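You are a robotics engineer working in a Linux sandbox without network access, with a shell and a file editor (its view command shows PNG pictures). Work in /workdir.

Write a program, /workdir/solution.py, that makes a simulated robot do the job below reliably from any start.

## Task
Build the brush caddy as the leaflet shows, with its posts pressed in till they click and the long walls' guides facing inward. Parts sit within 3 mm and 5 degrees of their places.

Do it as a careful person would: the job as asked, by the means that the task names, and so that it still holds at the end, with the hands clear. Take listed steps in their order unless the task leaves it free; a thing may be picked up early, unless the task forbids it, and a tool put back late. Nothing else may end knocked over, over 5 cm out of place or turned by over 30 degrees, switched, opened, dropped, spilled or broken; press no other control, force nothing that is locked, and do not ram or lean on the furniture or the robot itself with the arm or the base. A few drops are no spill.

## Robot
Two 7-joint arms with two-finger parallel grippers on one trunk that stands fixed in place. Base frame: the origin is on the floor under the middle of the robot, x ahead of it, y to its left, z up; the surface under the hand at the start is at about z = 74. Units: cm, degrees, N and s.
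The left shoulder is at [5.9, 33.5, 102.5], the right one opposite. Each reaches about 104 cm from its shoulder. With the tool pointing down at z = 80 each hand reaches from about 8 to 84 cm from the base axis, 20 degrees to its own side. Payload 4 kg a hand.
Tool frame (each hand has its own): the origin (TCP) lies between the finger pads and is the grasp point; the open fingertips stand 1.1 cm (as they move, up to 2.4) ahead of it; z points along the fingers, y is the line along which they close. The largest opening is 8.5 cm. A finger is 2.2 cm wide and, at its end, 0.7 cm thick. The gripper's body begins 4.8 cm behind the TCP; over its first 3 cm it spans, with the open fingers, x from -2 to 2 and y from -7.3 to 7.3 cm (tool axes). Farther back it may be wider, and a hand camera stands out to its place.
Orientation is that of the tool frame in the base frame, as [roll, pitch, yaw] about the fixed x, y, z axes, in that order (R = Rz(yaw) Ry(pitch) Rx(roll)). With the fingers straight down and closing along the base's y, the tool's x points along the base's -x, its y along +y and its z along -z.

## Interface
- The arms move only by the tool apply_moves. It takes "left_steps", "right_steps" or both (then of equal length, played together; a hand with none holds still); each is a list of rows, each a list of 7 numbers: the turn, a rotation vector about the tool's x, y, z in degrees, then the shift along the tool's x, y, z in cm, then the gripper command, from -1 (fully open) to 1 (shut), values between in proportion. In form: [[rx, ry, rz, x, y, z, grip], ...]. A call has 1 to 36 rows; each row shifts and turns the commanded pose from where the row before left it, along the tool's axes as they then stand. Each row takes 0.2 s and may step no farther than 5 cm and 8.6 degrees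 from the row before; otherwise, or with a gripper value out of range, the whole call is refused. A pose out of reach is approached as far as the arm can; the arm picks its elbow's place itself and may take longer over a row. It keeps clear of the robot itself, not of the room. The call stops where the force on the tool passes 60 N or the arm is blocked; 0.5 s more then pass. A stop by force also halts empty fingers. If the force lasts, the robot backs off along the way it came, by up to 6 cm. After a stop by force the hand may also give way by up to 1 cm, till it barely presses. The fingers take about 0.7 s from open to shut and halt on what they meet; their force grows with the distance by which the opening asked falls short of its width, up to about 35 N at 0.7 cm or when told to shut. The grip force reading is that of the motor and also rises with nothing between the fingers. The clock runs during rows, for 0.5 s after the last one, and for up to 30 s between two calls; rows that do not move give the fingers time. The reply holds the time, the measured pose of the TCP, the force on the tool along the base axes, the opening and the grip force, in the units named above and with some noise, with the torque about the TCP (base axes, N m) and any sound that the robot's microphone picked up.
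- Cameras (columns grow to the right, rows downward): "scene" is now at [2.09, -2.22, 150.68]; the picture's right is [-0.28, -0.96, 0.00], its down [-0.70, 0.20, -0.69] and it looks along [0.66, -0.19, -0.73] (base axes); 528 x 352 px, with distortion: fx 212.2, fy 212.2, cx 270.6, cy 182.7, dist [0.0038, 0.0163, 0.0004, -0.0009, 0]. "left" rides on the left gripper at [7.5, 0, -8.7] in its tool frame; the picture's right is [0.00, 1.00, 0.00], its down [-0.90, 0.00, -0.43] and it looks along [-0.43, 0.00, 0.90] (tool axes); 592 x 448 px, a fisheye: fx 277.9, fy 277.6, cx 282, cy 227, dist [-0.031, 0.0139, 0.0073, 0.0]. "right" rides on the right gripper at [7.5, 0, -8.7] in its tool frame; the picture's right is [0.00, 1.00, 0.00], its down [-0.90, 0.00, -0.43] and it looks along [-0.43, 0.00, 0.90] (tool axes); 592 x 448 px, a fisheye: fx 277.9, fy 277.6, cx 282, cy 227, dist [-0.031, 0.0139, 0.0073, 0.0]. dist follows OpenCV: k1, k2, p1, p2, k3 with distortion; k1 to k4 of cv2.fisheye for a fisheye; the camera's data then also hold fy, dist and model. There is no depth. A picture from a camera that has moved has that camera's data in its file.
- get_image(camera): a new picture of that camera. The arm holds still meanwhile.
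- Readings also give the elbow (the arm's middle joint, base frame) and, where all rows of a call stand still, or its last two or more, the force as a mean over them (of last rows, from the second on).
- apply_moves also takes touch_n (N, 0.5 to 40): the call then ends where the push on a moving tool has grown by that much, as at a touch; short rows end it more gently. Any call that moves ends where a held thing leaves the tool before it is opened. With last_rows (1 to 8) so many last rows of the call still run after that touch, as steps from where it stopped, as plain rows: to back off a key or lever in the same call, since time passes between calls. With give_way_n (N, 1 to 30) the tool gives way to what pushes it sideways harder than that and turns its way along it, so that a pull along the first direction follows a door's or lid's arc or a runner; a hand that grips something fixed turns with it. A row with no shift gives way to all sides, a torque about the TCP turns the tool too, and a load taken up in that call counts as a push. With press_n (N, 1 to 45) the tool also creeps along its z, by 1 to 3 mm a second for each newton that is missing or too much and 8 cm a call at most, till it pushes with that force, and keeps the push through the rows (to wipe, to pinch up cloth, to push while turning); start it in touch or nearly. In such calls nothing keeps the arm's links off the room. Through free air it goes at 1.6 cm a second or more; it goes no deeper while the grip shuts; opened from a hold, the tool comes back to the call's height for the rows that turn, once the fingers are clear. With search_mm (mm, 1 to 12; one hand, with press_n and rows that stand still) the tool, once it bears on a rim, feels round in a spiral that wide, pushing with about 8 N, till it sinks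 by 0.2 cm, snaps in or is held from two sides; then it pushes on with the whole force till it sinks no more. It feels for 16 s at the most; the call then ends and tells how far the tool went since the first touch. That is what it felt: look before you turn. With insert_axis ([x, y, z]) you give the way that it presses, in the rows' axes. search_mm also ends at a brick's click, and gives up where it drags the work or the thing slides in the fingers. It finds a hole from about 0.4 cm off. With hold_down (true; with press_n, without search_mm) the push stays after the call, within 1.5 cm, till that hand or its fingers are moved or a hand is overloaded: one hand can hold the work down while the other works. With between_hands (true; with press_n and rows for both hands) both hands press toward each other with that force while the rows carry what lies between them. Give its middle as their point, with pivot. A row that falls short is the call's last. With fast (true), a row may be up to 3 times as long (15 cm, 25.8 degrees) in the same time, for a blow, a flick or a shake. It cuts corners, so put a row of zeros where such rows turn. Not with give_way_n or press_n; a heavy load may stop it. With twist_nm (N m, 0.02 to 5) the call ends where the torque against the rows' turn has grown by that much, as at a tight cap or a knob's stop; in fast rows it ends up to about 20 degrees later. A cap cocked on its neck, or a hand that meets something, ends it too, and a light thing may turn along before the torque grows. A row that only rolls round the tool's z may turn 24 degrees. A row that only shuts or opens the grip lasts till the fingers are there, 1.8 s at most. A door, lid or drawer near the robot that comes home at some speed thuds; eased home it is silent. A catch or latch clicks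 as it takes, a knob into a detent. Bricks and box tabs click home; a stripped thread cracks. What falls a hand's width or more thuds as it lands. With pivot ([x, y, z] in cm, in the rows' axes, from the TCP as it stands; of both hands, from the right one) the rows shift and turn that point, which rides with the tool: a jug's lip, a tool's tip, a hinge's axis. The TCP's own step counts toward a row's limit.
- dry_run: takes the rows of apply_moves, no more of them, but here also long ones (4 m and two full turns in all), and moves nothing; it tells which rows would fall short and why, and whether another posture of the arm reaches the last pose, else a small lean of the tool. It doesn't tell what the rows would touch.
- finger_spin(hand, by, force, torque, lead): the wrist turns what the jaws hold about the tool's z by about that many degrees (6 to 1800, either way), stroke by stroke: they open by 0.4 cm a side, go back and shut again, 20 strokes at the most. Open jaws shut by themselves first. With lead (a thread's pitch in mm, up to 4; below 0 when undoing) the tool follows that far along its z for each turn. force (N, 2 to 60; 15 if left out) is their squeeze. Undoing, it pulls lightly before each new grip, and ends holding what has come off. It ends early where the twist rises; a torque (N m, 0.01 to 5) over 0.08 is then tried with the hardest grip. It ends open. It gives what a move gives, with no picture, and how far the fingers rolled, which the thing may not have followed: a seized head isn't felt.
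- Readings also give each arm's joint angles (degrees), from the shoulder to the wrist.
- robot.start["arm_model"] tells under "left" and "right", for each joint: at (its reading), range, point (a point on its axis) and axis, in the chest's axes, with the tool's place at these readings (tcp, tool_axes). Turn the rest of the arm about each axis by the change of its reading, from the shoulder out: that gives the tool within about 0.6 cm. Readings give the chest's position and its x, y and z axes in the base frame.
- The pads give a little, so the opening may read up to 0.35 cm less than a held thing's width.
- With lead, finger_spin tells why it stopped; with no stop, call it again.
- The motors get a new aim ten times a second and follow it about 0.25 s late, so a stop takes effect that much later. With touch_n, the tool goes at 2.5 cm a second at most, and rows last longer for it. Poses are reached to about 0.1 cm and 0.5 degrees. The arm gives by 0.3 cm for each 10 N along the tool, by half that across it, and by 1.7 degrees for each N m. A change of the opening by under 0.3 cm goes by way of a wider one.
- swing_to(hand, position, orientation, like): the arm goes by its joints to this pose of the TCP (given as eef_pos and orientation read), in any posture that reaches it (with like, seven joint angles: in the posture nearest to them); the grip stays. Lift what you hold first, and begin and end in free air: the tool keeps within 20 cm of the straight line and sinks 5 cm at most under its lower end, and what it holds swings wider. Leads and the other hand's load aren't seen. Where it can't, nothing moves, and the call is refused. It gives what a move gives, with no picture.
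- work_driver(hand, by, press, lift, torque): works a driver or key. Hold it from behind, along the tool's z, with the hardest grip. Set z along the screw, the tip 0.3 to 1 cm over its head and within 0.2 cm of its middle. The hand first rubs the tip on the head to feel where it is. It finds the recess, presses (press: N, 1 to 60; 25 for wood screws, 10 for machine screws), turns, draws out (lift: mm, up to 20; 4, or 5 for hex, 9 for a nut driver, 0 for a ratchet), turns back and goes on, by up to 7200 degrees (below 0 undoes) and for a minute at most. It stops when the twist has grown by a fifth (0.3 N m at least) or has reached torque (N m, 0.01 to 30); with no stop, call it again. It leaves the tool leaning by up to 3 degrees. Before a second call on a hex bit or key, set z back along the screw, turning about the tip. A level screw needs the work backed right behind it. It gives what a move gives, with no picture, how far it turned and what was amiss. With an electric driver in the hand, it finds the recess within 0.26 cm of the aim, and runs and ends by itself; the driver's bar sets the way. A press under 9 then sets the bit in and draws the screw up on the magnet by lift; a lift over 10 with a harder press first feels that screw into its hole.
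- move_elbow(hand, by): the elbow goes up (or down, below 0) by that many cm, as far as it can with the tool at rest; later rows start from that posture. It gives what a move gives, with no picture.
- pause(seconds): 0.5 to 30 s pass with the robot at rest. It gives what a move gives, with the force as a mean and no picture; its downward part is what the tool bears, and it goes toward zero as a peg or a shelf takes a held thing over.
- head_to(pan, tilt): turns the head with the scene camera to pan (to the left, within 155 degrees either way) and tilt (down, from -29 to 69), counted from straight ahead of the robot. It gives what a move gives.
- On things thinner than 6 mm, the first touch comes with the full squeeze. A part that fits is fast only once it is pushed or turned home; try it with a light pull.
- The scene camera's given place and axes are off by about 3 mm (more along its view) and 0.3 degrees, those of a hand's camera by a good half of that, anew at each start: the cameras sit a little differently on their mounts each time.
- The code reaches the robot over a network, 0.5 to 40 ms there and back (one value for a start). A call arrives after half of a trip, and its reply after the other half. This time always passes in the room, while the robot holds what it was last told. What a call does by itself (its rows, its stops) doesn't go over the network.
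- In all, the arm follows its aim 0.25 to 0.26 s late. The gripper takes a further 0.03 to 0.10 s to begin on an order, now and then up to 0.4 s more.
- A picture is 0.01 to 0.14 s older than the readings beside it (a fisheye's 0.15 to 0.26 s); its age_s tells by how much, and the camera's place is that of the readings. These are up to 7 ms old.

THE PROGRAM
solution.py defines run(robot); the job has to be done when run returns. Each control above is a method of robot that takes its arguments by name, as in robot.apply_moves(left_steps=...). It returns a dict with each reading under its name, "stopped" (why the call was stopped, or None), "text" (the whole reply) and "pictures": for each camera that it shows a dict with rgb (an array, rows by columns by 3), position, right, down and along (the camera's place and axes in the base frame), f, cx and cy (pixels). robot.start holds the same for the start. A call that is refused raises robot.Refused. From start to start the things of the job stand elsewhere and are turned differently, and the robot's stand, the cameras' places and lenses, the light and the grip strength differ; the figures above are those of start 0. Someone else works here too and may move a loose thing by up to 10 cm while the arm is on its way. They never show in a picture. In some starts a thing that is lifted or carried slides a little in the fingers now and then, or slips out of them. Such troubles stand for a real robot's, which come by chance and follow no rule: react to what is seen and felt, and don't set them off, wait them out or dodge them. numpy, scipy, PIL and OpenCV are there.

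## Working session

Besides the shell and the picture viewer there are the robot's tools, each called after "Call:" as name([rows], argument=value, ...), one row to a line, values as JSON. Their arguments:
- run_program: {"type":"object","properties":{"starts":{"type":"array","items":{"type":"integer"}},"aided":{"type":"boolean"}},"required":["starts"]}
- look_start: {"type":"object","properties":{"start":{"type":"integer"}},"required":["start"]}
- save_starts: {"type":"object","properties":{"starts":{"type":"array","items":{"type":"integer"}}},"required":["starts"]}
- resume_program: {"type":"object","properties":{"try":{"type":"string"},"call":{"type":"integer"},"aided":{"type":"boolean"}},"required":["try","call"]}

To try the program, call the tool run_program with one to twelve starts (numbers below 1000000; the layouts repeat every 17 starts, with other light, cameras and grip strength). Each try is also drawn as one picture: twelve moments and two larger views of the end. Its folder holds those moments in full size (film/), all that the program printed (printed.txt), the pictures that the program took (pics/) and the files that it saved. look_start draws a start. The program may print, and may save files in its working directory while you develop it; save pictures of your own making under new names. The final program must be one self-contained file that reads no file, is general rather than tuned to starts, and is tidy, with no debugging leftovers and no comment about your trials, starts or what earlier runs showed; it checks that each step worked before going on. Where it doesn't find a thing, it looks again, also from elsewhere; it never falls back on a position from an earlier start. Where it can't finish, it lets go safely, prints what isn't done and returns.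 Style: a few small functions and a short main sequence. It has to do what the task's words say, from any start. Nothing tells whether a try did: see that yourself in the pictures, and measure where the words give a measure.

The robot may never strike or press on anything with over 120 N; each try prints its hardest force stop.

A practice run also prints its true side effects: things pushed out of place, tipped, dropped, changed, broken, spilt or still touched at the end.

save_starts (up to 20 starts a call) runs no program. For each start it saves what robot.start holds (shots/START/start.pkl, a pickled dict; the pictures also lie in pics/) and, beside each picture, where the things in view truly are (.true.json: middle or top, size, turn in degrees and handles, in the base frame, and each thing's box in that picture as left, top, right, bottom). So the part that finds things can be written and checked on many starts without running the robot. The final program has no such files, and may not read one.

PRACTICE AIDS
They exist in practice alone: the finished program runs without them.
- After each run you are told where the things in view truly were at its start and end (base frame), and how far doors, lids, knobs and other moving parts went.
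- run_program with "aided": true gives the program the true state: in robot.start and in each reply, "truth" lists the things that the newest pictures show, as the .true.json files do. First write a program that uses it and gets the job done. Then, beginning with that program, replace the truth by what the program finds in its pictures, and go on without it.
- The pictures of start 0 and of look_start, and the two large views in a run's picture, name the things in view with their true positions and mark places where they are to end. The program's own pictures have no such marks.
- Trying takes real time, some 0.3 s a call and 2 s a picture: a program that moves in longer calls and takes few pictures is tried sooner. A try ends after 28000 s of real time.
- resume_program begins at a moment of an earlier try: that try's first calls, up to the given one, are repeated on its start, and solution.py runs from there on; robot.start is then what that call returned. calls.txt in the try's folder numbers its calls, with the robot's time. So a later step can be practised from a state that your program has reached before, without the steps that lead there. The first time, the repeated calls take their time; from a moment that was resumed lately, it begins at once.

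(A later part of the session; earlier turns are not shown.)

View /workdir/runs/031_start4/film.png

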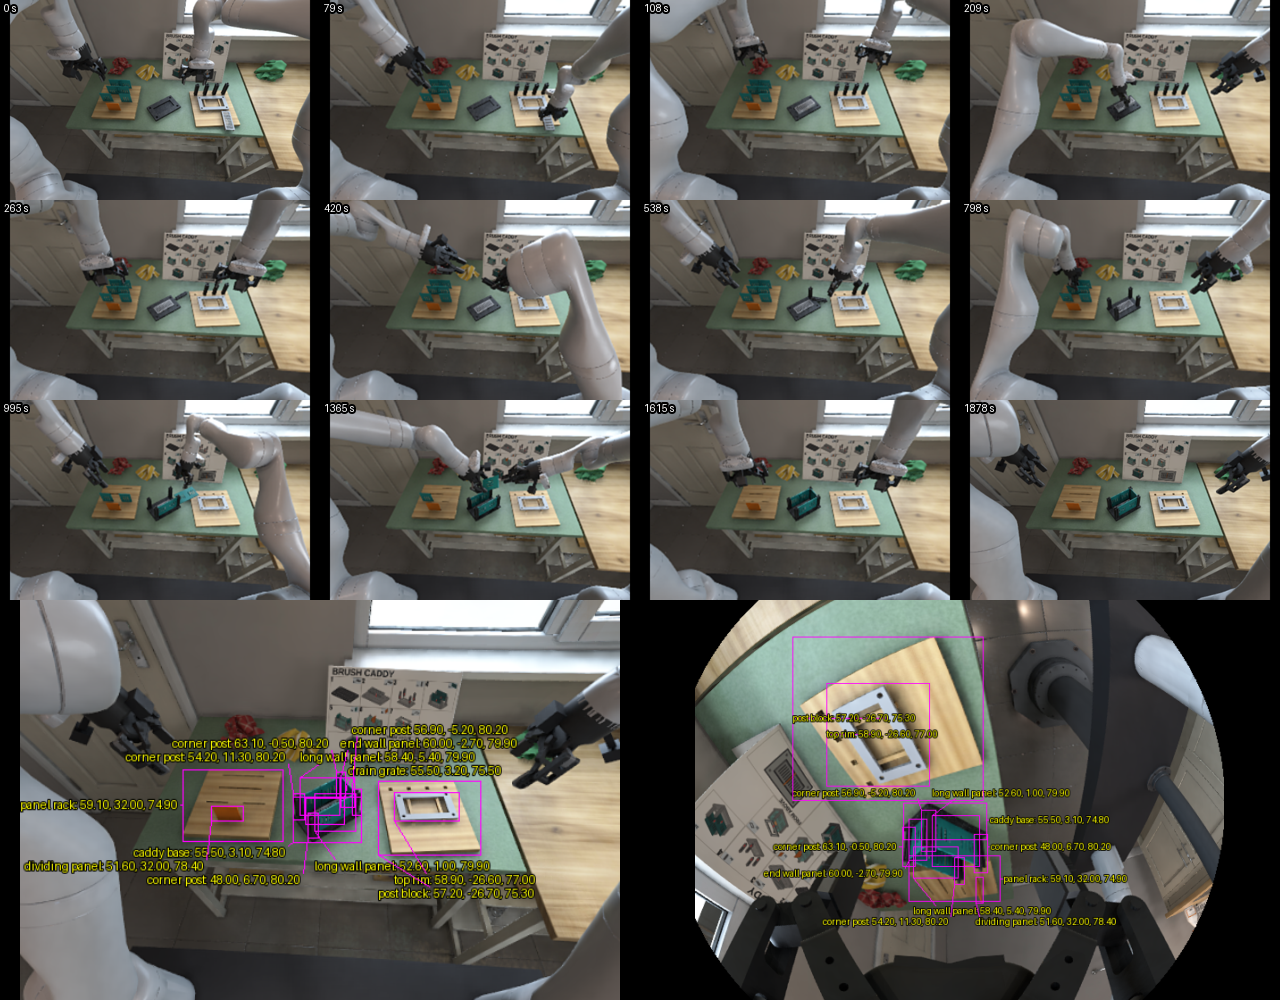

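```bash
cd /workdir; ls; wc -l solution.py src/*.py; cmp solution.py dev/solution_032.py && echo same
```

```text
dev
pics
runs
shots
solution.py
src
start0
  1133 solution.py
   184 src/a_geo.py
   287 src/b_see.py
   164 src/c_move.py
   498 src/d_job.py
  2266 total
same
```

```bash
cd /workdir; sed -n 1,520p solution.py
```

```text
"""Builds the brush caddy: grate, posts, long walls, end walls, divider, rim.

Poses are 4x4 matrices in the robot's base frame (cm, degrees). Parts are found by colour and
measured by fitting their outlines to the hand cameras' pictures. One hand carries a part while
the other looks on from the side.
"""
from collections import namedtuple
from contextlib import suppress
from itertools import product

import cv2
import numpy as np
from numpy.linalg import inv, norm
from scipy.ndimage import distance_transform_edt, gaussian_filter1d, label, map_coordinates
from scipy.spatial.transform import Rotation

TABLE = 74.0
BOARDS = 76.0  # upright parts are hidden below this height, in the rack, the block or the base
SIGNS = (1, -1)


class Trouble(Exception):
    """A step has not worked."""


# ---------------------------------------------------------------- geometry

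def frame(at=(0, 0, 0), yaw=0, pitch=0, roll=0):
    pose = np.eye(4)
    pose[:3, :3] = Rotation.from_euler("xyz", [roll, pitch, yaw], degrees=True).as_matrix()
    pose[:3, 3] = at
    return pose


def from_step(step):
    """The pose given by a shift and a rotation vector."""
    pose = frame(step[:3])
    pose[:3, :3] = Rotation.from_rotvec(step[3:], degrees=True).as_matrix()
    return pose


def to_step(pose):
    return np.r_[pose[:3, 3], Rotation.from_matrix(pose[:3, :3]).as_rotvec(degrees=True)]


def place(pose, points):
    return np.asarray(points) @ pose[:3, :3].T + pose[:3, 3]


def raised(pose, by, up=(0, 0, 1)):
    return frame(np.multiply(up, by)) @ pose


def heading(pose):
    return np.degrees(np.arctan2(-pose[0, 1], pose[1, 1]))


def near(pose, other, distance, angle):
    step = to_step(inv(pose) @ other)
    return norm(step[:3]) < distance and norm(step[3:]) < angle


def unit(vectors):
    return vectors / (norm(vectors, axis=-1, keepdims=True) + 1e-12)


def box(x, y, z, rounding=0.05):
    """A box as a row: low corner, high corner, radius of its edges. A number n means -n to n."""
    spans = np.array([(-s, s) if np.isscalar(s) else sorted(s) for s in (x, y, z)])
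    return np.r_[spans[:, 0], spans[:, 1], rounding]


def lattice(boxes, count):
    """Points spread through the boxes, so many along each side."""
    return np.array([point for solid in boxes for point in product(*np.linspace(solid[:3], solid[3:6], count).T)])


def depth_in(boxes, points):
    """How deep each point lies in the boxes (below 0: how far outside)."""
    points = points[:, None]
    return np.minimum(points - boxes[:, :3], boxes[:, 3:6] - points).min(2).max(1)


def crossed(boxes, points, eye, margin, behind=0.0):
    """Whether the line of sight from each point to the eye passes through a box."""
    margin = np.reshape(margin, (-1, 1))
    ray = (eye - points)[:, None] + 1e-9
    low = (boxes[:, :3] - margin - points[:, None]) / ray
    high = (boxes[:, 3:6] + margin - points[:, None]) / ray
    enter, leave = np.minimum(low, high).max(2), np.maximum(low, high).min(2)
    return ((enter < leave) & (leave > -behind) & (enter < 0.92)).any(1)


# ---------------------------------------------------------------- the kit

def box_edges(solid):
    """Points on a box's edges, as rows: point, the normals of the two faces there, radius."""
    low, high, axes = solid[:3], solid[3:6], np.eye(3)
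    for (along, a, b), sa, sb in product([(0, 1, 2), (1, 0, 2), (2, 0, 1)], SIGNS, SIGNS):
        count = round(4.5 * np.sqrt((high - low)[along]))
        for share in (np.arange(count) + 1) / (count + 1):
            point = (low + high + (sa * axes[a] + sb * axes[b] + (2 * share - 1) * axes[along])
                     * (high - low)) / 2
            yield np.r_[point, sa * axes[a], sb * axes[b], solid[6]]


class Shape:
    """Boxes of one colour, and the lips of openings in their top or underside (point, way into the opening)."""

    def __init__(self, name, colour, boxes, lips=()):
        self.name, self.colour, self.boxes = name, colour, np.array(boxes)
        self.centre = (self.boxes[:, :3].min(0) + self.boxes[:, 3:6].max(0)) / 2
        self.upright = self.centre[2] > 0
        edges = np.array([edge for solid in self.boxes for edge in box_edges(solid)])
        point, a, b = edges[:, :3], edges[:, 3:6], edges[:, 6:9]
        joint = np.maximum(depth_in(self.boxes, point + 0.02 * (a - b)),
                           depth_in(self.boxes, point + 0.02 * (b - a))) > 0
        lips = np.reshape([np.r_[at, 0, 0, -1 if at[2] else 1, way, 0, 0] for at, way in lips], (-1, 10))
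        self.edges = np.vstack([edges[~joint], lips])
        self.is_lip = np.arange(len(self.edges)) >= (~joint).sum()


CORNERS = [(7.4 * sx, 3.9 * sy, 0) for sx, sy in product(SIGNS, SIGNS)]
AROUND = [np.array([np.cos(a), np.sin(a)]) for a in np.arange(8) * np.pi / 4]

# The origin is in the middle of the top for flat parts, and of the foot for upright ones.
BASE = Shape("base", "dark", [box(9, 5.5, (-1.35, 0), 0.08)])
GRATE = Shape("drain grate", "grey",
              [box(5.95, 2.45, (-0.4, 0))] + [box(5.95, (2.05 * s, 2.45 * s), (-1.8, 0)) for s in SIGNS],
              [((0.9 * i - 4.95 + 0.22 * s, y, z), (-s, 0))
               for i, s, y, z in product(range(12), SIGNS, (-1.2, 0, 1.2), (0, -0.4))]
              + [((0.9 * i - 4.95, 1.8 * s, 0), (0, -s)) for i, s in product(range(12), SIGNS)])
POST = Shape("post", "dark",
             [box((0.3 * sx, sx), (0.3 * sy, sy), (0, 9), 0.16) for sx, sy in product(SIGNS, SIGNS)]
             + [box(0.5, 0.5, (-1, 9)), box(0.38, 0.38, (8, 10), 0.37)])
LONG_WALL = Shape("long wall", "teal", [box(6.8, 0.2, (0, 8.6))]
                  + [box((0.3 * s, 0.55 * s), (0, 0.7), (1.3, 8.5)) for s in SIGNS])
END_WALL = Shape("end wall", "teal", [box(3.3, 0.2, (0, 8.6))])
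DIVIDER = Shape("divider", "orange", [box(3.6, 0.2, (0, 7.7))])
RIM = Shape("top rim", "grey",
            [box(8.6, (3.1 * s, 5.1 * s), (-0.8, 0)) for s in SIGNS]
            + [box((6.4 * s, 8.6 * s), 5.1, (-0.8, 0)) for s in SIGNS],
            [(np.add(corner, np.r_[0.48 * way, 0]), -way) for corner, way in product(CORNERS, AROUND)])


class Part:
    def __init__(self, shape, pose):
        self.shape, self.pose, self.found = shape, pose, False
        self.rest = pose  # where it was last picked up
        self.missed = []  # the tool poses with which it could not be gripped

    @property
    def corners(self):
        return place(self.pose, lattice(self.shape.boxes, 2))

    @property
    def stands(self):
        return self.shape.upright and self.pose[2, 2] > 0.9


def middle(parts):
    return np.mean([part.pose[:3, 3] for part in parts], 0) * (1, 1, 0)


def shift_all(parts, change):
    for part in parts:
        part.pose = change @ part.pose


def fingertip(width):
    """How far the fingertips stand ahead of the TCP at this opening."""
    return np.sqrt(32.66 - (width / 2 - 0.55) ** 2) - 3.27


def hand_boxes(width):
    """The gripper in its tool frame: body, wrist, camera, then each finger's pad, back, links and knuckle."""
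    tip, half = fingertip(width), width / 2
    boxes = [box(2, 4.3, (-8, -4.8)), box(4.5, 4.5, (-31, -8)), box((4, 9.5), 2, (-13, -9.2))]
    for s in SIGNS:
        boxes += [box(1.1, (s * half, s * (half + 0.75)), (tip - 3.8, tip)),
                  box(0.8, (s * half, s * (half + 1.35)), (tip - 3.8, tip - 0.5)),
                  box(1.9, (s * half, s * (half + 3.1)), (-7, tip - 3.5)),
                  box(1.4, (s * half, s * (6.1 + 0.28 * half)), (-8.5, -4.5))]
    return np.array(boxes)


# ---------------------------------------------------------------- seeing

# Weights of red, green and blue by which each colour stands out from whatever lies behind it.
CONTRAST = {"dark": (-0.1, -0.3, -0.1), "grey": (0, 0, 1), "teal": (-1, 0.5, 0.5), "orange": (0.6, 0, -0.7)}
PROFILE_STEP = 0.5
SURE = 0.55  # the share of its outline by which a part counts as seen


class View:
    """A hand camera's picture, its colours scaled so that the green table top reads (1, 1, 1)."""

    def __init__(self, picture, hand, grippers):
        self.lens, self.hand, self.grippers = picture, hand, grippers
        self.given = frame(picture["position"])
        self.given[:3, :3] = np.transpose([picture[axis] for axis in ("right", "down", "along")])
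        rgb = np.asarray(picture["rgb"], np.float32)
        r, g, b = rgb.transpose(2, 0, 1)
        table = (g > 1.04 * r) & (g > 1.02 * b) & (r > 0.6 * g) & (g > 50)
        self.rgb = rgb / (np.median(rgb[table], 0) if table.mean() > 0.01 else np.float32([115, 137, 118]))
        self.levels = {colour: self.rgb @ np.float32(weights) for colour, weights in CONTRAST.items()}
        r, g, b = cv2.GaussianBlur(self.rgb, (0, 0), 0.7).transpose(2, 0, 1)
        green = cv2.erode(np.uint8((abs(r - g) < 0.11 * g) & (abs(b - g) < 0.14 * g) & (g > 0.4)), np.ones((9, 9)))
        self.table = np.zeros_like(green)
        if green.any():
            cv2.fillConvexPoly(self.table, cv2.convexHull(cv2.findNonZero(green)), 1)
        self.masks = {"dark": (g < 0.68) & (r > 1.02 * g) & (r < 1.6 * g) & (b > 0.9 * g) & (self.table > 0),
                      "grey": (b > 0.85) & (b > 1.1 * g) & (b > r) & (r > 0.95 * g),
                      "teal": (r < 0.72 * g) & (b > 0.95 * g),
                      "orange": (r > 1.65 * g) & (b < 0.75 * g) & (g > 0.3)}

    @property
    def pose(self):
        return self.given @ self.hand.mount

    def project(self, points):
        x, y, z = np.moveaxis(place(inv(self.pose), points), -1, 0)
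        radius = np.hypot(x, y) + 1e-9
        angle = np.arctan2(radius, z)
        scale = angle * np.polyval([*self.lens["dist"][::-1], 1], angle ** 2) / radius
        return np.stack([x * scale * self.lens["f"] + self.lens["cx"],
                         y * scale * self.lens["fy"] + self.lens["cy"]], -1)

    def shows(self, points, others, alike=()):
        """Which points lie in the picture, neither behind one of the others nor before one of the alike."""
        pixel = self.project(points)
        seen = ((pixel > 4) & (pixel < np.array(self.rgb.shape[1::-1]) - 5)).all(1)
        seen &= norm(pixel - (self.lens["cx"], self.lens["cy"]), axis=1) < self.lens["f"]
        for pose, boxes, behind in ([(*gripper, 0) for gripper in self.grippers]
                                    + [(part.pose, part.shape.boxes, 2 * (part in alike)) for part in others]):
            back = inv(pose)
            seen[seen] = ~crossed(boxes, place(back, points[seen]), place(back, self.pose[:3, 3]), 0.1, behind)
        return seen


def outline(view, part, scene):
    """The visible points of a part's outline: places, pixels, outward normals in the picture."""
    shape, eye = part.shape, place(inv(part.pose), view.pose[:3, 3])
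    point, a, b, radius = np.split(shape.edges, [3, 6, 9], axis=1)
    ray, along = unit(eye - point), np.cross(a, b)
    front_a, front_b = (ray * a).sum(1) > 0, (ray * b).sum(1) > 0
    out = np.cross(along, ray)
    keep = np.where(shape.is_lip, ray[:, 2] * a[:, 2] > 0.4, front_a != front_b) & (norm(out, axis=1) > 0.3)
    out = unit(out) * np.sign((out * np.where(shape.is_lip[:, None], b, a + b)).sum(1, keepdims=True))
    point = point + radius * (out - a - b)
    keep &= shape.is_lip | ~crossed(shape.boxes, point + 0.06 * out, eye, -0.3 * shape.boxes[:, 6], behind=1)
    keep &= (place(part.pose, point)[:, 2] > BOARDS) | (not part.stands)
    fallen = shape.upright and not part.stands
    alike = [other for other in scene if other.shape.colour == shape.colour and (other.stands or fallen)]
    keep[keep] = view.shows(place(part.pose, point[keep]), scene - {part}, alike)
    point, along, out = (place(part.pose, p[keep]) for p in (point, point + 0.01 * along, point + 0.01 * out))
    pixel = view.project(point)
    normal = unit(view.project(along) - pixel)[:, ::-1] * (1, -1)
    normal *= np.sign(((view.project(out) - pixel) * normal).sum(1, keepdims=True))
    return point, pixel, normal


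def edge_profiles(view, part, pixel, normal, offsets):
    """For each pixel, the strength of the part's edge at these offsets along its normal."""
    spots = (pixel[:, None, None] + offsets[:, None, None] * normal[:, None, None]
             + np.arange(-2, 3)[:, None] * (normal[:, ::-1] * (1, -1))[:, None, None])
    level = np.median(map_coordinates(view.levels[part.shape.colour], [spots[..., 1], spots[..., 0]],
                                      order=1, mode="nearest"), 2)
    return -gaussian_filter1d(level, 0.8 / PROFILE_STEP, order=1, mode="nearest") / PROFILE_STEP


def by_motion(pose, points, slope):
    """Pixels moved for each cm and degree that the points move along and about the pose's axes."""
    slope = slope @ pose[:3, :3]
    return np.hstack([slope, np.radians(np.cross(place(inv(pose), points), slope))])


def best_guess(motion, strength, offsets):
    """The step, in units of its expected spread, that lays most points on edges."""
    random, best = np.random.default_rng(0), np.zeros((1, motion.shape[1]))
    support = np.clip(strength, 0, None) / (abs(strength) + 0.05)
    for spread in (1, 0.5, 0.25, 0.12, 0.06):
        blur = max(0.5, 0.4 * spread * np.median(norm(motion, axis=1)))
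        smooth = gaussian_filter1d(support, blur / PROFILE_STEP, mode="constant")
        smooth[:, [0, -1]] = 0
        steps = np.vstack([best, best[random.integers(len(best), size=1200)]
                           + spread * random.normal(size=(1200, motion.shape[1]))])
        index = np.clip(np.rint((steps @ motion.T - offsets[0]) / PROFILE_STEP), 0, len(offsets) - 1)
        score = smooth[np.arange(len(smooth)), index.astype(int)].mean(1)
        best = steps[np.argsort(-score * np.exp(-0.01 * (steps ** 2).sum(1)))[:12]]
    return best[0]


def nearest_edges(strength, offsets):
    """For each point the offset of the edge that it belongs to, and a weight for that edge."""
    before, here, after = strength[:, :-2], strength[:, 1:-1], strength[:, 2:]
    peaks = np.where((here >= before) & (here > after) & (here > 0.015), here, 0)
    pick = np.arange(len(peaks)), (peaks * np.exp(-(2 * offsets[1:-1] / offsets[-1]) ** 2)).argmax(1)
    bend = np.minimum(before - 2 * here + after, -1e-9)[pick]
    offset = offsets[1:-1][pick[1]] + PROFILE_STEP * np.clip((before - after)[pick] / (2 * bend), -1, 1)
    return offset, np.minimum(peaks[pick] / 0.04, 1)


def measure(parts, axes, view, scene, calibrate, offsets):
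    """For each outline point: how it moves with the parts and the cameras, and its edge profile."""
    motion, strength = [], []
    for part in parts:
        point, pixel, normal = outline(view, part, {*scene, *parts})
        slope = np.stack([((view.project(point + 0.01 * axis) - pixel) * normal).sum(1) / 0.01
                          for axis in np.eye(3)], 1)
        motion.append(np.hstack([by_motion(axes, point, slope)] + [
            -by_motion(view.pose, point, slope) * (hand is view.hand) for hand in calibrate]))
        strength.append(edge_profiles(view, part, pixel, normal, offsets))
    return np.vstack(motion), np.vstack(strength)


def solve(motion, offset, weight, tolerances, so_far):
    """The least-squares step for these offsets, with less and less regard for those that stray."""
    step = np.zeros(len(so_far))
    for tolerance in tolerances:
        weighted = motion.T * weight / (1 + ((offset - motion @ step) / tolerance) ** 2)
        step = np.linalg.solve(weighted @ motion + np.eye(len(step)), weighted @ offset - so_far)
    return step


def fit(parts, views, spread, scene=(), about=np.eye(4), calibrate=()):
    """Moves the parts, as one body, onto their outlines in the pictures.

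    spread: the expected error along and about the axes of about, a pose relative to the first part.
    The cameras of the hands in calibrate are corrected at the same time.
    """
    spread = np.r_[spread, [0.3, 0.3, 0.4, 0.3, 0.3, 0.3] * len(calibrate)]
    total = np.zeros(len(spread))
    for reach in (24, 4, 3, 3):
        axes, offsets = parts[0].pose @ about, np.arange(-reach, reach + 0.1, PROFILE_STEP)
        measured = [measure(parts, axes, view, scene, calibrate, offsets) for view in views]
        motion, strength = map(np.vstack, zip(*measured))
        if len(motion) < 12:
            return
        if reach <= 4:
            step = solve(motion * spread, *nearest_edges(strength, offsets), (reach / 3, 0.6, 0.4, 0.4), total)
        elif calibrate:
            guesses = [own * spread @ best_guess(own * spread, edges, offsets) for own, edges in measured if len(own)]
            step = solve(motion * spread, np.concatenate(guesses), 1, (20, 4, 2, 1, 1), total)
        else:
            step = best_guess(motion * spread, strength, offsets)
        total += step
        steps = (step * spread).reshape(-1, 6)
        shift_all(parts, axes @ from_step(steps[0]) @ inv(axes))
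        for hand, change in zip(calibrate, steps[1:]):
            hand.mount = hand.mount @ from_step(change)


def agreement(parts, views, scene=()):
    """The share of the parts' outlines that lies on edges in the pictures."""
    offsets = np.arange(-3, 3.1, PROFILE_STEP)
    strength = [edge_profiles(view, part, *outline(view, part, {*scene, *parts})[1:], offsets)
                for view, part in product(views, parts)]
    offset, weight = nearest_edges(np.vstack(strength), offsets)
    return (weight * (abs(offset) < 1)).sum() / (len(weight) + 8)


GRID = 0.3
GRID_X, GRID_Y = np.arange(26, 94, GRID), np.arange(-70, 62, GRID)


def colour_map(views, colours, heights, others):
    """How often each spot over the table shows one of the colours, leaving out the other parts."""
    spots = np.stack(np.meshgrid(GRID_X, GRID_Y, np.mean(heights)), -1).reshape(-1, 3)
    hits, looks = np.zeros((2, len(GRID_Y), len(GRID_X)), np.float32)
    for view in views:
        seen = view.shows(spots, others).reshape(hits.shape)
        mask = np.float32(np.any([view.masks[colour] for colour in colours], 0))
        for z in heights:
            pixel = view.project(spots + (0, 0, z - np.mean(heights))).reshape(*hits.shape, 2)
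            hits += seen * cv2.remap(mask, pixel.astype(np.float32), None, cv2.INTER_LINEAR)
            looks += seen
    return hits / (looks + 0.2), looks > 0


def footprint(parts, yaw):
    """A pattern that is positive on the turned parts and negative just around them."""
    cover = np.zeros((101, 101), np.uint8)
    turn = frame(yaw=yaw) @ frame(-middle(parts))
    for part in parts:
        for solid in part.shape.boxes:
            corners = place(turn @ part.pose, lattice([solid], 2))
            hull = cv2.convexHull(np.int32((corners[:, :2] / GRID + 50) * 16))
            cv2.fillConvexPoly(cover, hull, 1, shift=4)
    ring = cv2.dilate(cover, cv2.getStructuringElement(cv2.MORPH_ELLIPSE, (11, 11))) - cover
    return np.float32(cover / cover.sum() - ring / ring.sum())


def candidates(parts, views, yaws, others, count):
    """The changes of pose that lay the parts on the best patches of their colour."""
    top = parts[0].corners[:, 2].max()
    heights = np.linspace(top - 6.5, top - 1.5, 4) if parts[0].stands else [top]
    shares, seen = colour_map(views, {part.shape.colour for part in parts}, heights, others)
    scores = np.array([cv2.filter2D(shares, -1, footprint(parts, yaw)) for yaw in yaws]) * seen
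    changes = []
    for _ in range(count):
        turn, row, column = np.unravel_index(scores.argmax(), scores.shape)
        if scores.max() > 0.12:
            changes.append(frame((GRID_X[column], GRID_Y[row], 0), yaws[turn]) @ frame(-middle(parts)))
        scores[:, max(row - 8, 0):row + 9, max(column - 8, 0):column + 9] = 0
    return changes


CELL, FIRST_CELL, CELLS = 0.4, np.array([28, -68, TABLE]), (130, 320, 34)


def colour_volume(views, colour, others):
    """The views' votes for the colour in each cell over the table: without and with those before a like part."""
    def votes(view, points):
        return map_coordinates((view.masks[colour] - 0.6) * view.table, view.project(points).T[::-1], order=1)

    cells = FIRST_CELL + CELL * np.indices(CELLS).reshape(3, -1).T
    likely, volume = sum(votes(view, cells) > 0 for view in views) > 1, np.zeros((2, len(cells)))
    cells = cells[likely]
    for layer, alike in zip(volume, ([part for part in others if part.shape.colour == colour], [])):
        layer[likely] = sum(votes(view, cells) * view.shows(cells, others, alike) for view in views)
    return volume.reshape(2, *CELLS)


def poses_in(volume, shape):
    """Poses at which the shape lies within the volume's largest patches, each from rounds of random trials."""
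    random, count, labels = np.random.default_rng(0), 2500, label(volume[0] > 0.45)[0]
    clearly, perhaps = (distance_transform_edt(layer < 0.45, CELL) for layer in volume)
    distance, sizes = np.minimum(clearly, perhaps + 0.1).clip(max=3), np.bincount(labels[labels > 0])
    slope = CELL * np.arange(CELLS[2]) - 3 * volume.max(0).clip(0)  # falls toward the table and toward many votes
    for patch, pull in product([i for i in np.argsort(-sizes)[:4] if sizes[i] > 60], (0, 0.03, 0.1)):
        points = random.permutation(0.93 * (lattice(shape.boxes, 4) - shape.centre))[:80] / CELL
        at, cost = random.choice(np.argwhere(labels == patch), count), distance + pull * slope
        turn = Rotation.from_quat(random.normal(size=(count, 4)))
        for spread in (1.2, 1, 0.8, 0.6, 0.4, 0.3, 0.2, 0.1, 0):
            cells = at[:, :, None] + turn.as_matrix() @ points.T
            misfit = map_coordinates(cost, cells.transpose(1, 0, 2), order=1, cval=3).mean(1)
            best = np.resize(misfit.argsort()[:30], count)
            at = at[best] + spread / CELL * random.normal(size=(count, 3))
            turn = Rotation.from_rotvec(0.22 * spread * random.normal(size=(count, 3))) * turn[best]
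        pose = from_step(np.r_[FIRST_CELL + CELL * at[0], turn[0].as_rotvec(degrees=True)])
        yield from (pose @ frame(roll=roll) @ frame(-shape.centre) for roll in (0, 180))


def guides_shown(pose, views, others):
    """Above 0 if a long wall at this pose shows guides up to its top edge, below 0 if it is plain there."""
    line, stripes = place(pose, [(x, 0.2, 8.05) for x in np.linspace(-0.9, 0.9, 13)]), []
    for view in views:
        if unit(view.pose[:3, 3] - line[6]) @ pose[:3, 1] > 0.4 and view.shows(line, others).all():
            green = map_coordinates(view.rgb[..., 1], view.project(line).T[::-1], order=1)
            stripes.append(abs(np.diff(green, 2)).mean() / green.mean() - 0.033)
    return sum(stripes) / (len(stripes) + 0.5)


def is_reversed(part, views, scene):
    """Whether this is a long wall that has its guides on the other face than its pose says."""
    own, other = (guides_shown(part.pose @ frame(yaw=turn), views, set(scene) - {part}) for turn in (0, 180))
    return part.shape is LONG_WALL and own < other - 0.01


def fit_best(parts, views, changes, spread, scene=(), about=np.eye(4), least=SURE):
    """Fits the parts from several first guesses and keeps the best, if any agrees well enough."""
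    best, others = None, set(scene) - set(parts)
    for trial in [[Part(part.shape, change @ part.pose) for part in parts] for change in changes]:
        fit(trial, views, spread, others, about)
        share = agreement(trial, views, others)
        if share > least:
            best, least = trial, share + 0.01
    if best:
        shift_all(parts, best[0].pose @ inv(parts[0].pose))
    return bool(best)


# ---------------------------------------------------------------- moving

DOWN = frame(pitch=180)
UPPER_ARM, FOREARM, WRIST_TO_TCP, WIDE_OPEN = 42.0, 31.4, 30.9, 8.5
SLOW, TOUCH = 0.15, 6
ELBOW_UP = [0, 20, -20, 90, 10, 72]


def tool(at, yaw, tilt=0):
    return frame(at, yaw, -tilt) @ DOWN


def aimed(at, yaw, tilt, distance):
    """The tool pose from which the hand's camera looks at a point."""
    return tool(at, yaw, tilt) @ frame(np.multiply((0.43, 0, -0.9), distance) - (7.5, 0, -8.7))


def lean_and_yaw(pose):
    """A tool pose as seven numbers: place, lean from straight down (a rotation vector), yaw."""
    lean = unit(np.cross(pose[:3, 2], (0, 0, 1))) * np.degrees(np.arccos(np.clip(-pose[2, 2], -1, 1)))
    return np.r_[pose[:3, 3], lean, heading(from_step(np.r_[0, 0, 0, -lean]) @ pose)]


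def wrapped(angle):
    return (angle + 180) % 360 - 180


class Hand:
    def __init__(self, name, side):
        self.name, self.side, self.shoulder = name, side, np.array([5.9, 33.5 * side, 102.5])
        self.pose, self.width, self.twist = np.eye(4), WIDE_OPEN, 0
        self.mount, self.opening = np.eye(4), WIDE_OPEN
        self.load = self.grip = self.slot = None

    def posture(self, pose):
        """The arm at a tool pose, elbow up: its reach and bearing, the wrist's bend and twist."""
        span = place(pose, (0, 0, -WRIST_TO_TCP)) - self.shoulder
        along = min((UPPER_ARM ** 2 - FOREARM ** 2 + span @ span) / (2 * norm(span)), UPPER_ARM)
        up = unit(np.cross(span, np.cross((0, 0.2 * self.side, 1), span)))
        elbow = along * unit(span) + np.sqrt(UPPER_ARM ** 2 - along ** 2) * up
        x, y, z = unit(span - elbow) @ pose[:3, :3]
        return norm(span), *np.degrees([np.arctan2(span[1], span[0]), np.arccos(z), -self.side * np.arctan2(y, x)])

    def strain(self, pose):
        """Near 0 for an easy pose, 10 and more for one at the arm's limits."""
        reach, _, bend, twist = self.posture(pose)
        excess = [(reach - 67) / 1.7, (35 - bend) / 5, (bend - 100) / 4, (abs(twist) - 145) / 7]
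```

```bash
cd /workdir; sed -n 520,860p solution.py
```

```text
        excess = [(reach - 67) / 1.7, (35 - bend) / 5, (bend - 100) / 4, (abs(twist) - 145) / 7]
        return (np.clip(excess, 0, None) ** 2).sum()

    def higher(self, pose):
        """A pose a little higher that takes no more reach."""
        span = place(pose, (0, 0, -WRIST_TO_TCP)) - self.shoulder
        return raised(pose, 4.2, unit(np.cross(span, np.cross((0, 0, 1), span))))

    def course(self, goal, far):
        """The ends of a move; a far one turns the way round that the wrist allows."""
        start, end = lean_and_yaw(self.pose), lean_and_yaw(goal)
        turn = wrapped(end[6] - start[6])
        if far:
            _, bearing, _, twist = self.posture(goal)
            needed = bearing - self.posture(self.pose)[1] - self.side * (twist - self.twist)
            turn += 360 * round((needed - turn) / 360)
        end[6] = start[6] + turn
        return start, end

    def rows(self, start, end, count, far):
        poses = [from_step(at[:6]) @ tool((0, 0, 0), at[6]) for at in np.linspace(start, end, count + 1)]
        if far:
            poses = [poses[0], *map(self.higher, poses), poses[-1]]
        return [self.row(to_step(inv(before) @ after)) for before, after in zip(poses, poses[1:])]

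    def row(self, step=np.zeros(6)):
        return [*step[3:].tolist(), *step[:3].tolist(), float(1 - 2 * self.opening / WIDE_OPEN)]

    def holds(self):
        return self.width > 0.12 and abs(self.width - self.grip.width) < 0.45

    def bringing(self, pose):
        """The tool pose that brings the load to this pose."""
        return pose @ inv(self.load.pose) @ self.pose


class Rig:
    """The robot, with the latest readings."""

    def __init__(self, robot):
        self.robot, self.hands = robot, (Hand("left", 1), Hand("right", -1))
        self.sounds = ""
        self.read(robot.start)

    def other(self, hand):
        return self.hands[hand is self.hands[0]]

    def holder(self):
        return next((hand for hand in self.hands if hand.load), None)

    def read(self, reply):
        for hand in self.hands:
            pose = frame(reply[f"{hand.name}_eef_pos"], *reply[f"{hand.name}_orientation"][::-1])
            if hand.load:
                shift_all([hand.load], pose @ inv(hand.pose))
            hand.pose, hand.width = pose, reply[f"{hand.name}_width"]
            hand.twist = reply[f"{hand.name}_joint angles"][6]
        self.sounds += str(reply.get("heard", ""))
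        return reply

    def send(self, rows, **options):
        """Plays each hand's rows until they end or the robot stops."""
        for first in range(0, max(map(len, rows.values())), 36):
            steps = {f"{hand.name}_steps": own[first:first + 36] for hand, own in rows.items()}
            reply = self.read(self.robot.apply_moves(**steps, **options))
            hand = self.holder()
            if hand and not hand.holds():
                lost, hand.load, hand.opening = hand.load, None, WIDE_OPEN
                raise Trouble(f"the {lost.shape.name} slipped out")
            if reply["stopped"]:
                break
        return reply

    def move(self, goals, step=4.0, far=False, **options):
        """Moves the hands to their goals, by at most step a row: straight, or if far in a flat arch."""
        courses = {hand: hand.course(goal, far) for hand, goal in goals.items()}
        count = 1 + int(max(max(norm(way[:3]) / step, (norm(way[3:6]) + abs(way[6])) / 8.4)
                            for way in (end - start for start, end in courses.values())))
        return self.send({hand: hand.rows(*course, count, far) for hand, course in courses.items()}, **options)

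    def swing(self, hand, goal):
        """Goes by the joints, in the posture with the elbow up; stays put if there is no way."""
        angles = Rotation.from_matrix(goal[:3, :3]).as_euler("xyz", degrees=True)
        with suppress(self.robot.Refused):
            self.read(self.robot.swing_to(hand=hand.name, position=goal[:3, 3].tolist(), orientation=angles.tolist(),
                                          like=ELBOW_UP + [float(hand.posture(goal)[3])]))

    def travel(self, goals):
        """Moves the hands through the free air over the parts."""
        self.move(goals, far=True)
        for hand, goal in goals.items():
            if not near(hand.pose, goal, 1.5, 4):
                self.swing(hand, goal)

    def feel(self, hand, goal, step, force=TOUCH):
        """Moves straight to the goal; returns whether it got there without a touch."""
        return not self.move({hand: goal}, step, touch_n=force)["stopped"] and near(hand.pose, goal, 1, 3)

    def sink(self, hand, by, step, force=TOUCH):
        return self.feel(hand, raised(hand.pose, -by), step, force)

    def creep(self, hand, goal, up=(0, 0, 1)):
        """Comes down to the goal, slowly at the end, since the arm is true only in slow moves."""
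        return (self.feel(hand, raised(goal, 2.2, up), 0.5)
                and self.feel(hand, raised(hand.pose, -1.2, up), SLOW)
                and self.feel(hand, goal, SLOW))

    def fingers(self, hand, opening):
        hand.opening = opening
        return self.send({hand: [hand.row()]})

    def look(self, *hands):
        self.read(self.robot.pause(seconds=0.5))
        grippers = [(hand.pose, hand_boxes(hand.width)) for hand in self.hands]
        return [View(self.robot.get_image(camera=hand.name)["pictures"][hand.name], hand, grippers)
                for hand in hands or self.hands]


# ---------------------------------------------------------------- choosing grips and viewpoints

CLEAR = 87.3  # a height above all the parts
GAP = 1.7  # how much wider than a part the fingers open
TILTS = (0, 12, -12, 24, -24, 34, -34)
PANELS = (LONG_WALL, END_WALL, DIVIDER)

# Where and how deep a part is gripped, how it may be turned in its slot, and how high it enters.
Handling = namedtuple("Handling", "spots yaws width depth turns entry")
HANDLING = {
    GRATE: Handling([(x, 0, 0) for x in (0, -2, 2, -4, 4)], (0, 180), 4.9, 1.2, (0, 180), 1.0),
    POST: Handling([(0, 0, 9)], (0, 90, 180, 270), 2.0, 3.6, (0, 90, 180, 270), 1.0),
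    LONG_WALL: Handling([(0, 0.25, 8.6)], (0, 180), 0.9, 3.4, (0,), 9.0),
    END_WALL: Handling([(0, 0, 8.6)], (0, 180), 0.4, 3.4, (0, 180), 9.0),
    DIVIDER: Handling([(0, 0, 7.7)], (0, 180), 0.4, 3.4, (0, 180), 7.8),
    RIM: Handling([(2 * sx, 4.1 * sy, 0) for sx, sy in product(SIGNS, SIGNS)], (0, 180), 2.0, 1.3, (0, 180), 1.0)}

# Where a fallen part can be pinched: the spot, the axis along which the fingers close, the width.
PINCHES = {
    GRATE: [((4 * s, 0, -0.9), 1, 4.9) for s in SIGNS] + [((4, 1.8 * s, -0.9), 2, 1.8) for s in SIGNS],
    POST: [((0, 0, 2.5), axis, 2.0) for axis in (0, 1)],
    LONG_WALL: [((0, 0.45, 2.6), 0, 1.1)] + [((5.5 * s, 0, 3), 1, 0.4) for s in SIGNS]
    + [((5 * s, -0.15, 4.3), 2, 8.6) for s in SIGNS],
    END_WALL: [((0, 0, 2), 0, 6.6)] + [((2 * s, 0, 2), 1, 0.4) for s in SIGNS],
    DIVIDER: [((0, 0, 1.7), 0, 7.2)] + [((2.3 * s, 0, 1.7), 1, 0.4) for s in SIGNS],
    RIM: [(spot, 2, 0.8) for s in SIGNS for spot in ((0, 4.1 * s, -0.4), (7.5 * s, 0, -0.4))]
    + [((0, 4.1 * s, -0.6), 1, 2.0) for s in SIGNS]}

# The tool's pose relative to the part, and its way back in its own axes.
Grip = namedtuple("Grip", "pose back width effort")


def grips(shape):
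    """The ways to hold a part from above, for setting it in."""
    how = HANDLING[shape]
    rolls = (0, 10, -10, 20, -20) if shape is GRATE else (0,)
    for spot, roll, yaw, tilt in product(how.spots, rolls, how.yaws, TILTS):
        centre = raised(frame(spot), abs(tilt) / 60 - how.depth / 2 - max(abs(roll) - 10, 0) / 12)
        pose = tool((0, 0, 0), yaw, tilt) @ frame((0, 0, how.depth / 2 - fingertip(how.width)))
        yield Grip(centre @ frame(roll=roll) @ pose, pose[2, :3], how.width,
                   (tilt / 15) ** 2 + (roll / 8) ** 2 + abs(spot[0]) / 2)


def pinches(part):
    """The ways to pinch a fallen part from above, leaving its top free for the other hand."""
    up = part.pose[2, :3]
    for (spot, axis, width), sign, tilt in product(PINCHES[part.shape], SIGNS, TILTS):
        if abs(up[axis]) < 0.75 and up[1] * spot[1] > -0.1:
            y, pose = sign * np.eye(3)[axis], frame(spot)
            x = unit(np.cross(up, y))
            pose[:3, :3] = np.transpose([x, y, np.cross(x, y)])
            pose = pose @ frame(pitch=tilt) @ frame((0, 0, 0.8 - fingertip(width)))
            yield Grip(pose, np.array([0, 0, -1]), width, (tilt / 10) ** 2 + 20 * up[axis] ** 2 + x[2] - up @ spot)


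def aloft(shape, pose):
    """The pose straight above this one at which the part clears all others."""
    return raised(pose, CLEAR - Part(shape, pose).corners[:, 2].min())


def obstacles(scene, part):
    return np.vstack([place(other.pose, other.shape.edges[:, :3]) for other in scene if other is not part])


def clash(pose, grip, points):
    """Near 0 if the gripper comes to this pose well clear of the points, 10 and more if it meets them."""
    points = place(inv(pose), points[norm(points - pose[:3, 3], axis=1) < 20])
    boxes = hand_boxes(min(grip.width + GAP, WIDE_OPEN))
    depth = max(depth_in(boxes, points - by * grip.back).max(initial=-9) for by in (0, 2, 4))
    return 30 * max(depth + 0.6, 0) ** 2


def taking(hand, part, grip, points):
    """How hard it is for the hand to take the part with this grip."""
    pose, above = part.pose @ grip.pose, aloft(part.shape, part.pose) @ grip.pose
    missed = sum(near(pose, other, 1.5, 6) for other in part.missed)
    return grip.effort + hand.strain(pose) + hand.strain(above) / 2 + clash(pose, grip, points) + 15 * missed


def setting(hand, shape, grip, goal, points):
    """How hard it is to set a part in with this grip, and the turn in its slot that makes it easiest."""
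    def cost(pose):
        above = aloft(shape, pose) @ grip.pose
        return hand.strain(pose @ grip.pose) + hand.strain(above) + clash(pose @ grip.pose, grip, points)

    return min((cost(goal @ frame(yaw=turn)), turn) for turn in HANDLING[shape].turns)


def choose_grip(options, part, goal, points):
    """Of the options (cost, hand, grip), the hand and grip that suit the goal best, and the turn there."""
    best, choice = np.inf, None
    for cost, hand, grip in sorted(options, key=lambda option: option[0]):
        if cost < best:
            more, turn = setting(hand, part.shape, grip, goal, points)
            if cost + more < best:
                best, choice = cost + more, (hand, grip, frame(yaw=turn))
    return choice


def meeting(giver, taker, grip):
    """The pose of the giver's load at which the other hand can best take it with this grip."""
    def cost(hand, pose):
        wrist = place(pose, (0, 0, -WRIST_TO_TCP))
        return hand.strain(pose) + (max(118 - wrist[2], 0) / 8) ** 2 + (max(18 - hand.side * wrist[1], 0) / 6) ** 2

    turns = Rotation.from_quat(np.random.default_rng(0).normal(size=(3000, 4))).as_rotvec(degrees=True)
    poses = [from_step(np.r_[52, 0, 99, turn]) @ frame(-giver.load.shape.centre) for turn in turns]
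    return min(poses, key=lambda pose: cost(giver, giver.bringing(pose)) + cost(taker, pose @ grip.pose))


def crowding(pose, other_pose):
    """Near 0 while the two grippers keep well apart, 10 and more when they come close."""
    boxes = hand_boxes(WIDE_OPEN)
    return max(depth_in(boxes, place(inv(pose) @ other_pose, lattice(boxes, 3))).max() + 6, 0) ** 2


def viewpoint(hand, spot, other_poses):
    """A pose from which this hand sees the spot from the side, clear of the other hand."""
    options = [(aimed((*spot[:2], CLEAR), yaw * hand.side, 35, distance), distance / 5 + abs(yaw - 280) / 30)
               for yaw, distance in product((255, 270, 285, 300), (34, 38, 43, 49, 56))]
    return min(options, key=lambda option: option[1] + hand.strain(option[0])
               + sum(crowding(option[0], pose) for pose in other_poses))[0]


def showing(hand, hover):
    """The pose near hover that turns a held panel's face to the other hand."""
    corners, twist = place(inv(hand.pose), hand.load.corners), hand.posture(hover)[3]
    poses = [hover @ frame(yaw=turn) for turn in (0, 25, -25, 50, -50, 75, -75)]
    poses = [raised(pose, CLEAR - place(pose, corners)[:, 2].min()) for pose in poses]
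    return min(poses, key=lambda pose: hand.strain(pose) + 6 * max(0.85 - abs(pose[1, 1]), 0)
               + ((hand.posture(pose)[3] - twist) / 85) ** 2)


def parked(hand, spot):
    """A pose at the hand's own side, well away from the other hand at the spot."""
    y = hand.side * np.clip(hand.side * spot[1] + 35, 25, 65)
    return tool((45, y, 108), 285 * hand.side, 20)


# ---------------------------------------------------------------- finding the parts

BASE_TOP = 75.55
SURVEY = [((45, 22, 105), 15), ((62, 28, 103), 25), ((56, 42, 103), 25), ((38, 30, 106), 25)]

# How far a first guess may be off, along and about three axes.
ON_TABLE = (0.5, 0.5, 0.002, 0.002, 0.002, 2)
LEANING = (0.7, 0.5, 0.6, 4, 5, 4)
FALLEN = (0.8, 0.8, 0.8, 6, 6, 6)
IN_HAND = (0.3, 0.05, 0.4, 1, 2.5, 0.3)
IN_PLACE = (0.15, 0.15, 0.3, 1, 1, 1)


class Bench:
    """What stands on the table: the caddy as far as it is built, and the loose parts in their groups."""

    def __init__(self, base):
        self.base, self.caddy = base, [base]
        self.groups = [[Part(RIM, frame((0, 0, 77.4)))],
                       [Part(POST, frame((0, 6 * i, 75.6))) for i in range(4)],
                       [Part(LONG_WALL, frame((x, 0, 74.6), 90)) for x in (0, 5.5)]
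                       + [Part(END_WALL, frame((-5.95, 5.8 * s, 74.6), 90)) for s in SIGNS],
                       [Part(DIVIDER, frame((0, 0, 74.6)))],
                       [Part(GRATE, frame((0, 0, 76.6)))]]

    def scene(self):
        """All the parts whose place is known."""
        return [part for parts in [self.caddy] + self.groups for part in parts if part.found]

    def single_out(self, shape):
        """The nearest loose part of this shape, which from now on is a group of its own."""
        part = min((part for parts in self.groups for part in parts if part.shape is shape),
                   key=lambda part: norm(part.pose[:2, 3]))
        self.groups = [[other for other in parts if other is not part] for parts in self.groups if parts != [part]]
        self.groups.append([part])
        return part

    def add_to_caddy(self, part, slot):
        self.groups.remove([part])
        self.caddy.append(part)
        part.pose = self.base.pose @ slot


def locate(parts, views, scene, least=SURE):
    """Measures parts that stand about where they were; returns whether they do."""
    level = inv(parts[0].pose) @ frame(middle(parts))
    return fit_best(parts, views, [np.eye(4)], ON_TABLE, scene, level, least)


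def search(parts, views, scene, least=SURE):
    """Looks all over the table for parts that stand together; returns whether they were found."""
    others, mixed = set(scene) - set(parts), len({part.shape for part in parts}) > 1
    turn = 180 if mixed and parts[0].stands else 90
    changes = candidates(parts, views, np.arange(-turn, turn, 3), others, 3)
    if parts[0].shape is not GRATE:
        return fit_best(parts, views, changes, ON_TABLE, others, least=least)
    flat = frame((*parts[0].pose[:2, 3], 76.6), heading(parts[0].pose))
    changes = [change @ flat @ frame((x, 0, 0), roll=roll) @ inv(parts[0].pose)
               for change, x, roll in product(changes, (-0.6, 0.6), (-17, 0, 17))]
    return fit_best(parts, views, changes, LEANING, others)


def search_fallen(part, views, scene, least=0.6):
    """Looks all over the table for a part, however it lies; returns whether it was found."""
    last, centre, others = part.pose, frame(part.shape.centre * (0, 0, 1)), set(scene) - {part}
    guesses = poses_in(colour_volume(views, part.shape.colour, others), part.shape)
    trials = [Part(part.shape, pose) for pose in (last, *guesses)]
    for keep in (6, 1):
        for trial in trials:
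            fit([trial], views, FALLEN, others, centre)
        trials = sorted(trials, key=lambda trial: -agreement([trial], views, others))[:keep]

    def doubt(pose):
        """Parts fall on their foot and topple, which tells ends apart that look alike."""
        tumble = norm(pose[:3, 3] - (*last[:2, 3], TABLE)) + norm(to_step(inv(last) @ pose)[3:]) / 20
        return tumble - 1000 * guides_shown(pose, views, others) * (part.shape is LONG_WALL)

    flips = [trials[0].pose @ centre @ frame((0, 0, 0), *turn) @ inv(centre) for turn in [(0, 0, 0), *180 * np.eye(3)]]
    changes = [pose @ inv(last) for pose in sorted(flips, key=doubt)[:4 if part.shape in (GRATE, POST) else 1]]
    return fit_best([part], views, changes, np.divide(FALLEN, 2), others, centre, least)


def survey(rig, stops):
    views = []
```

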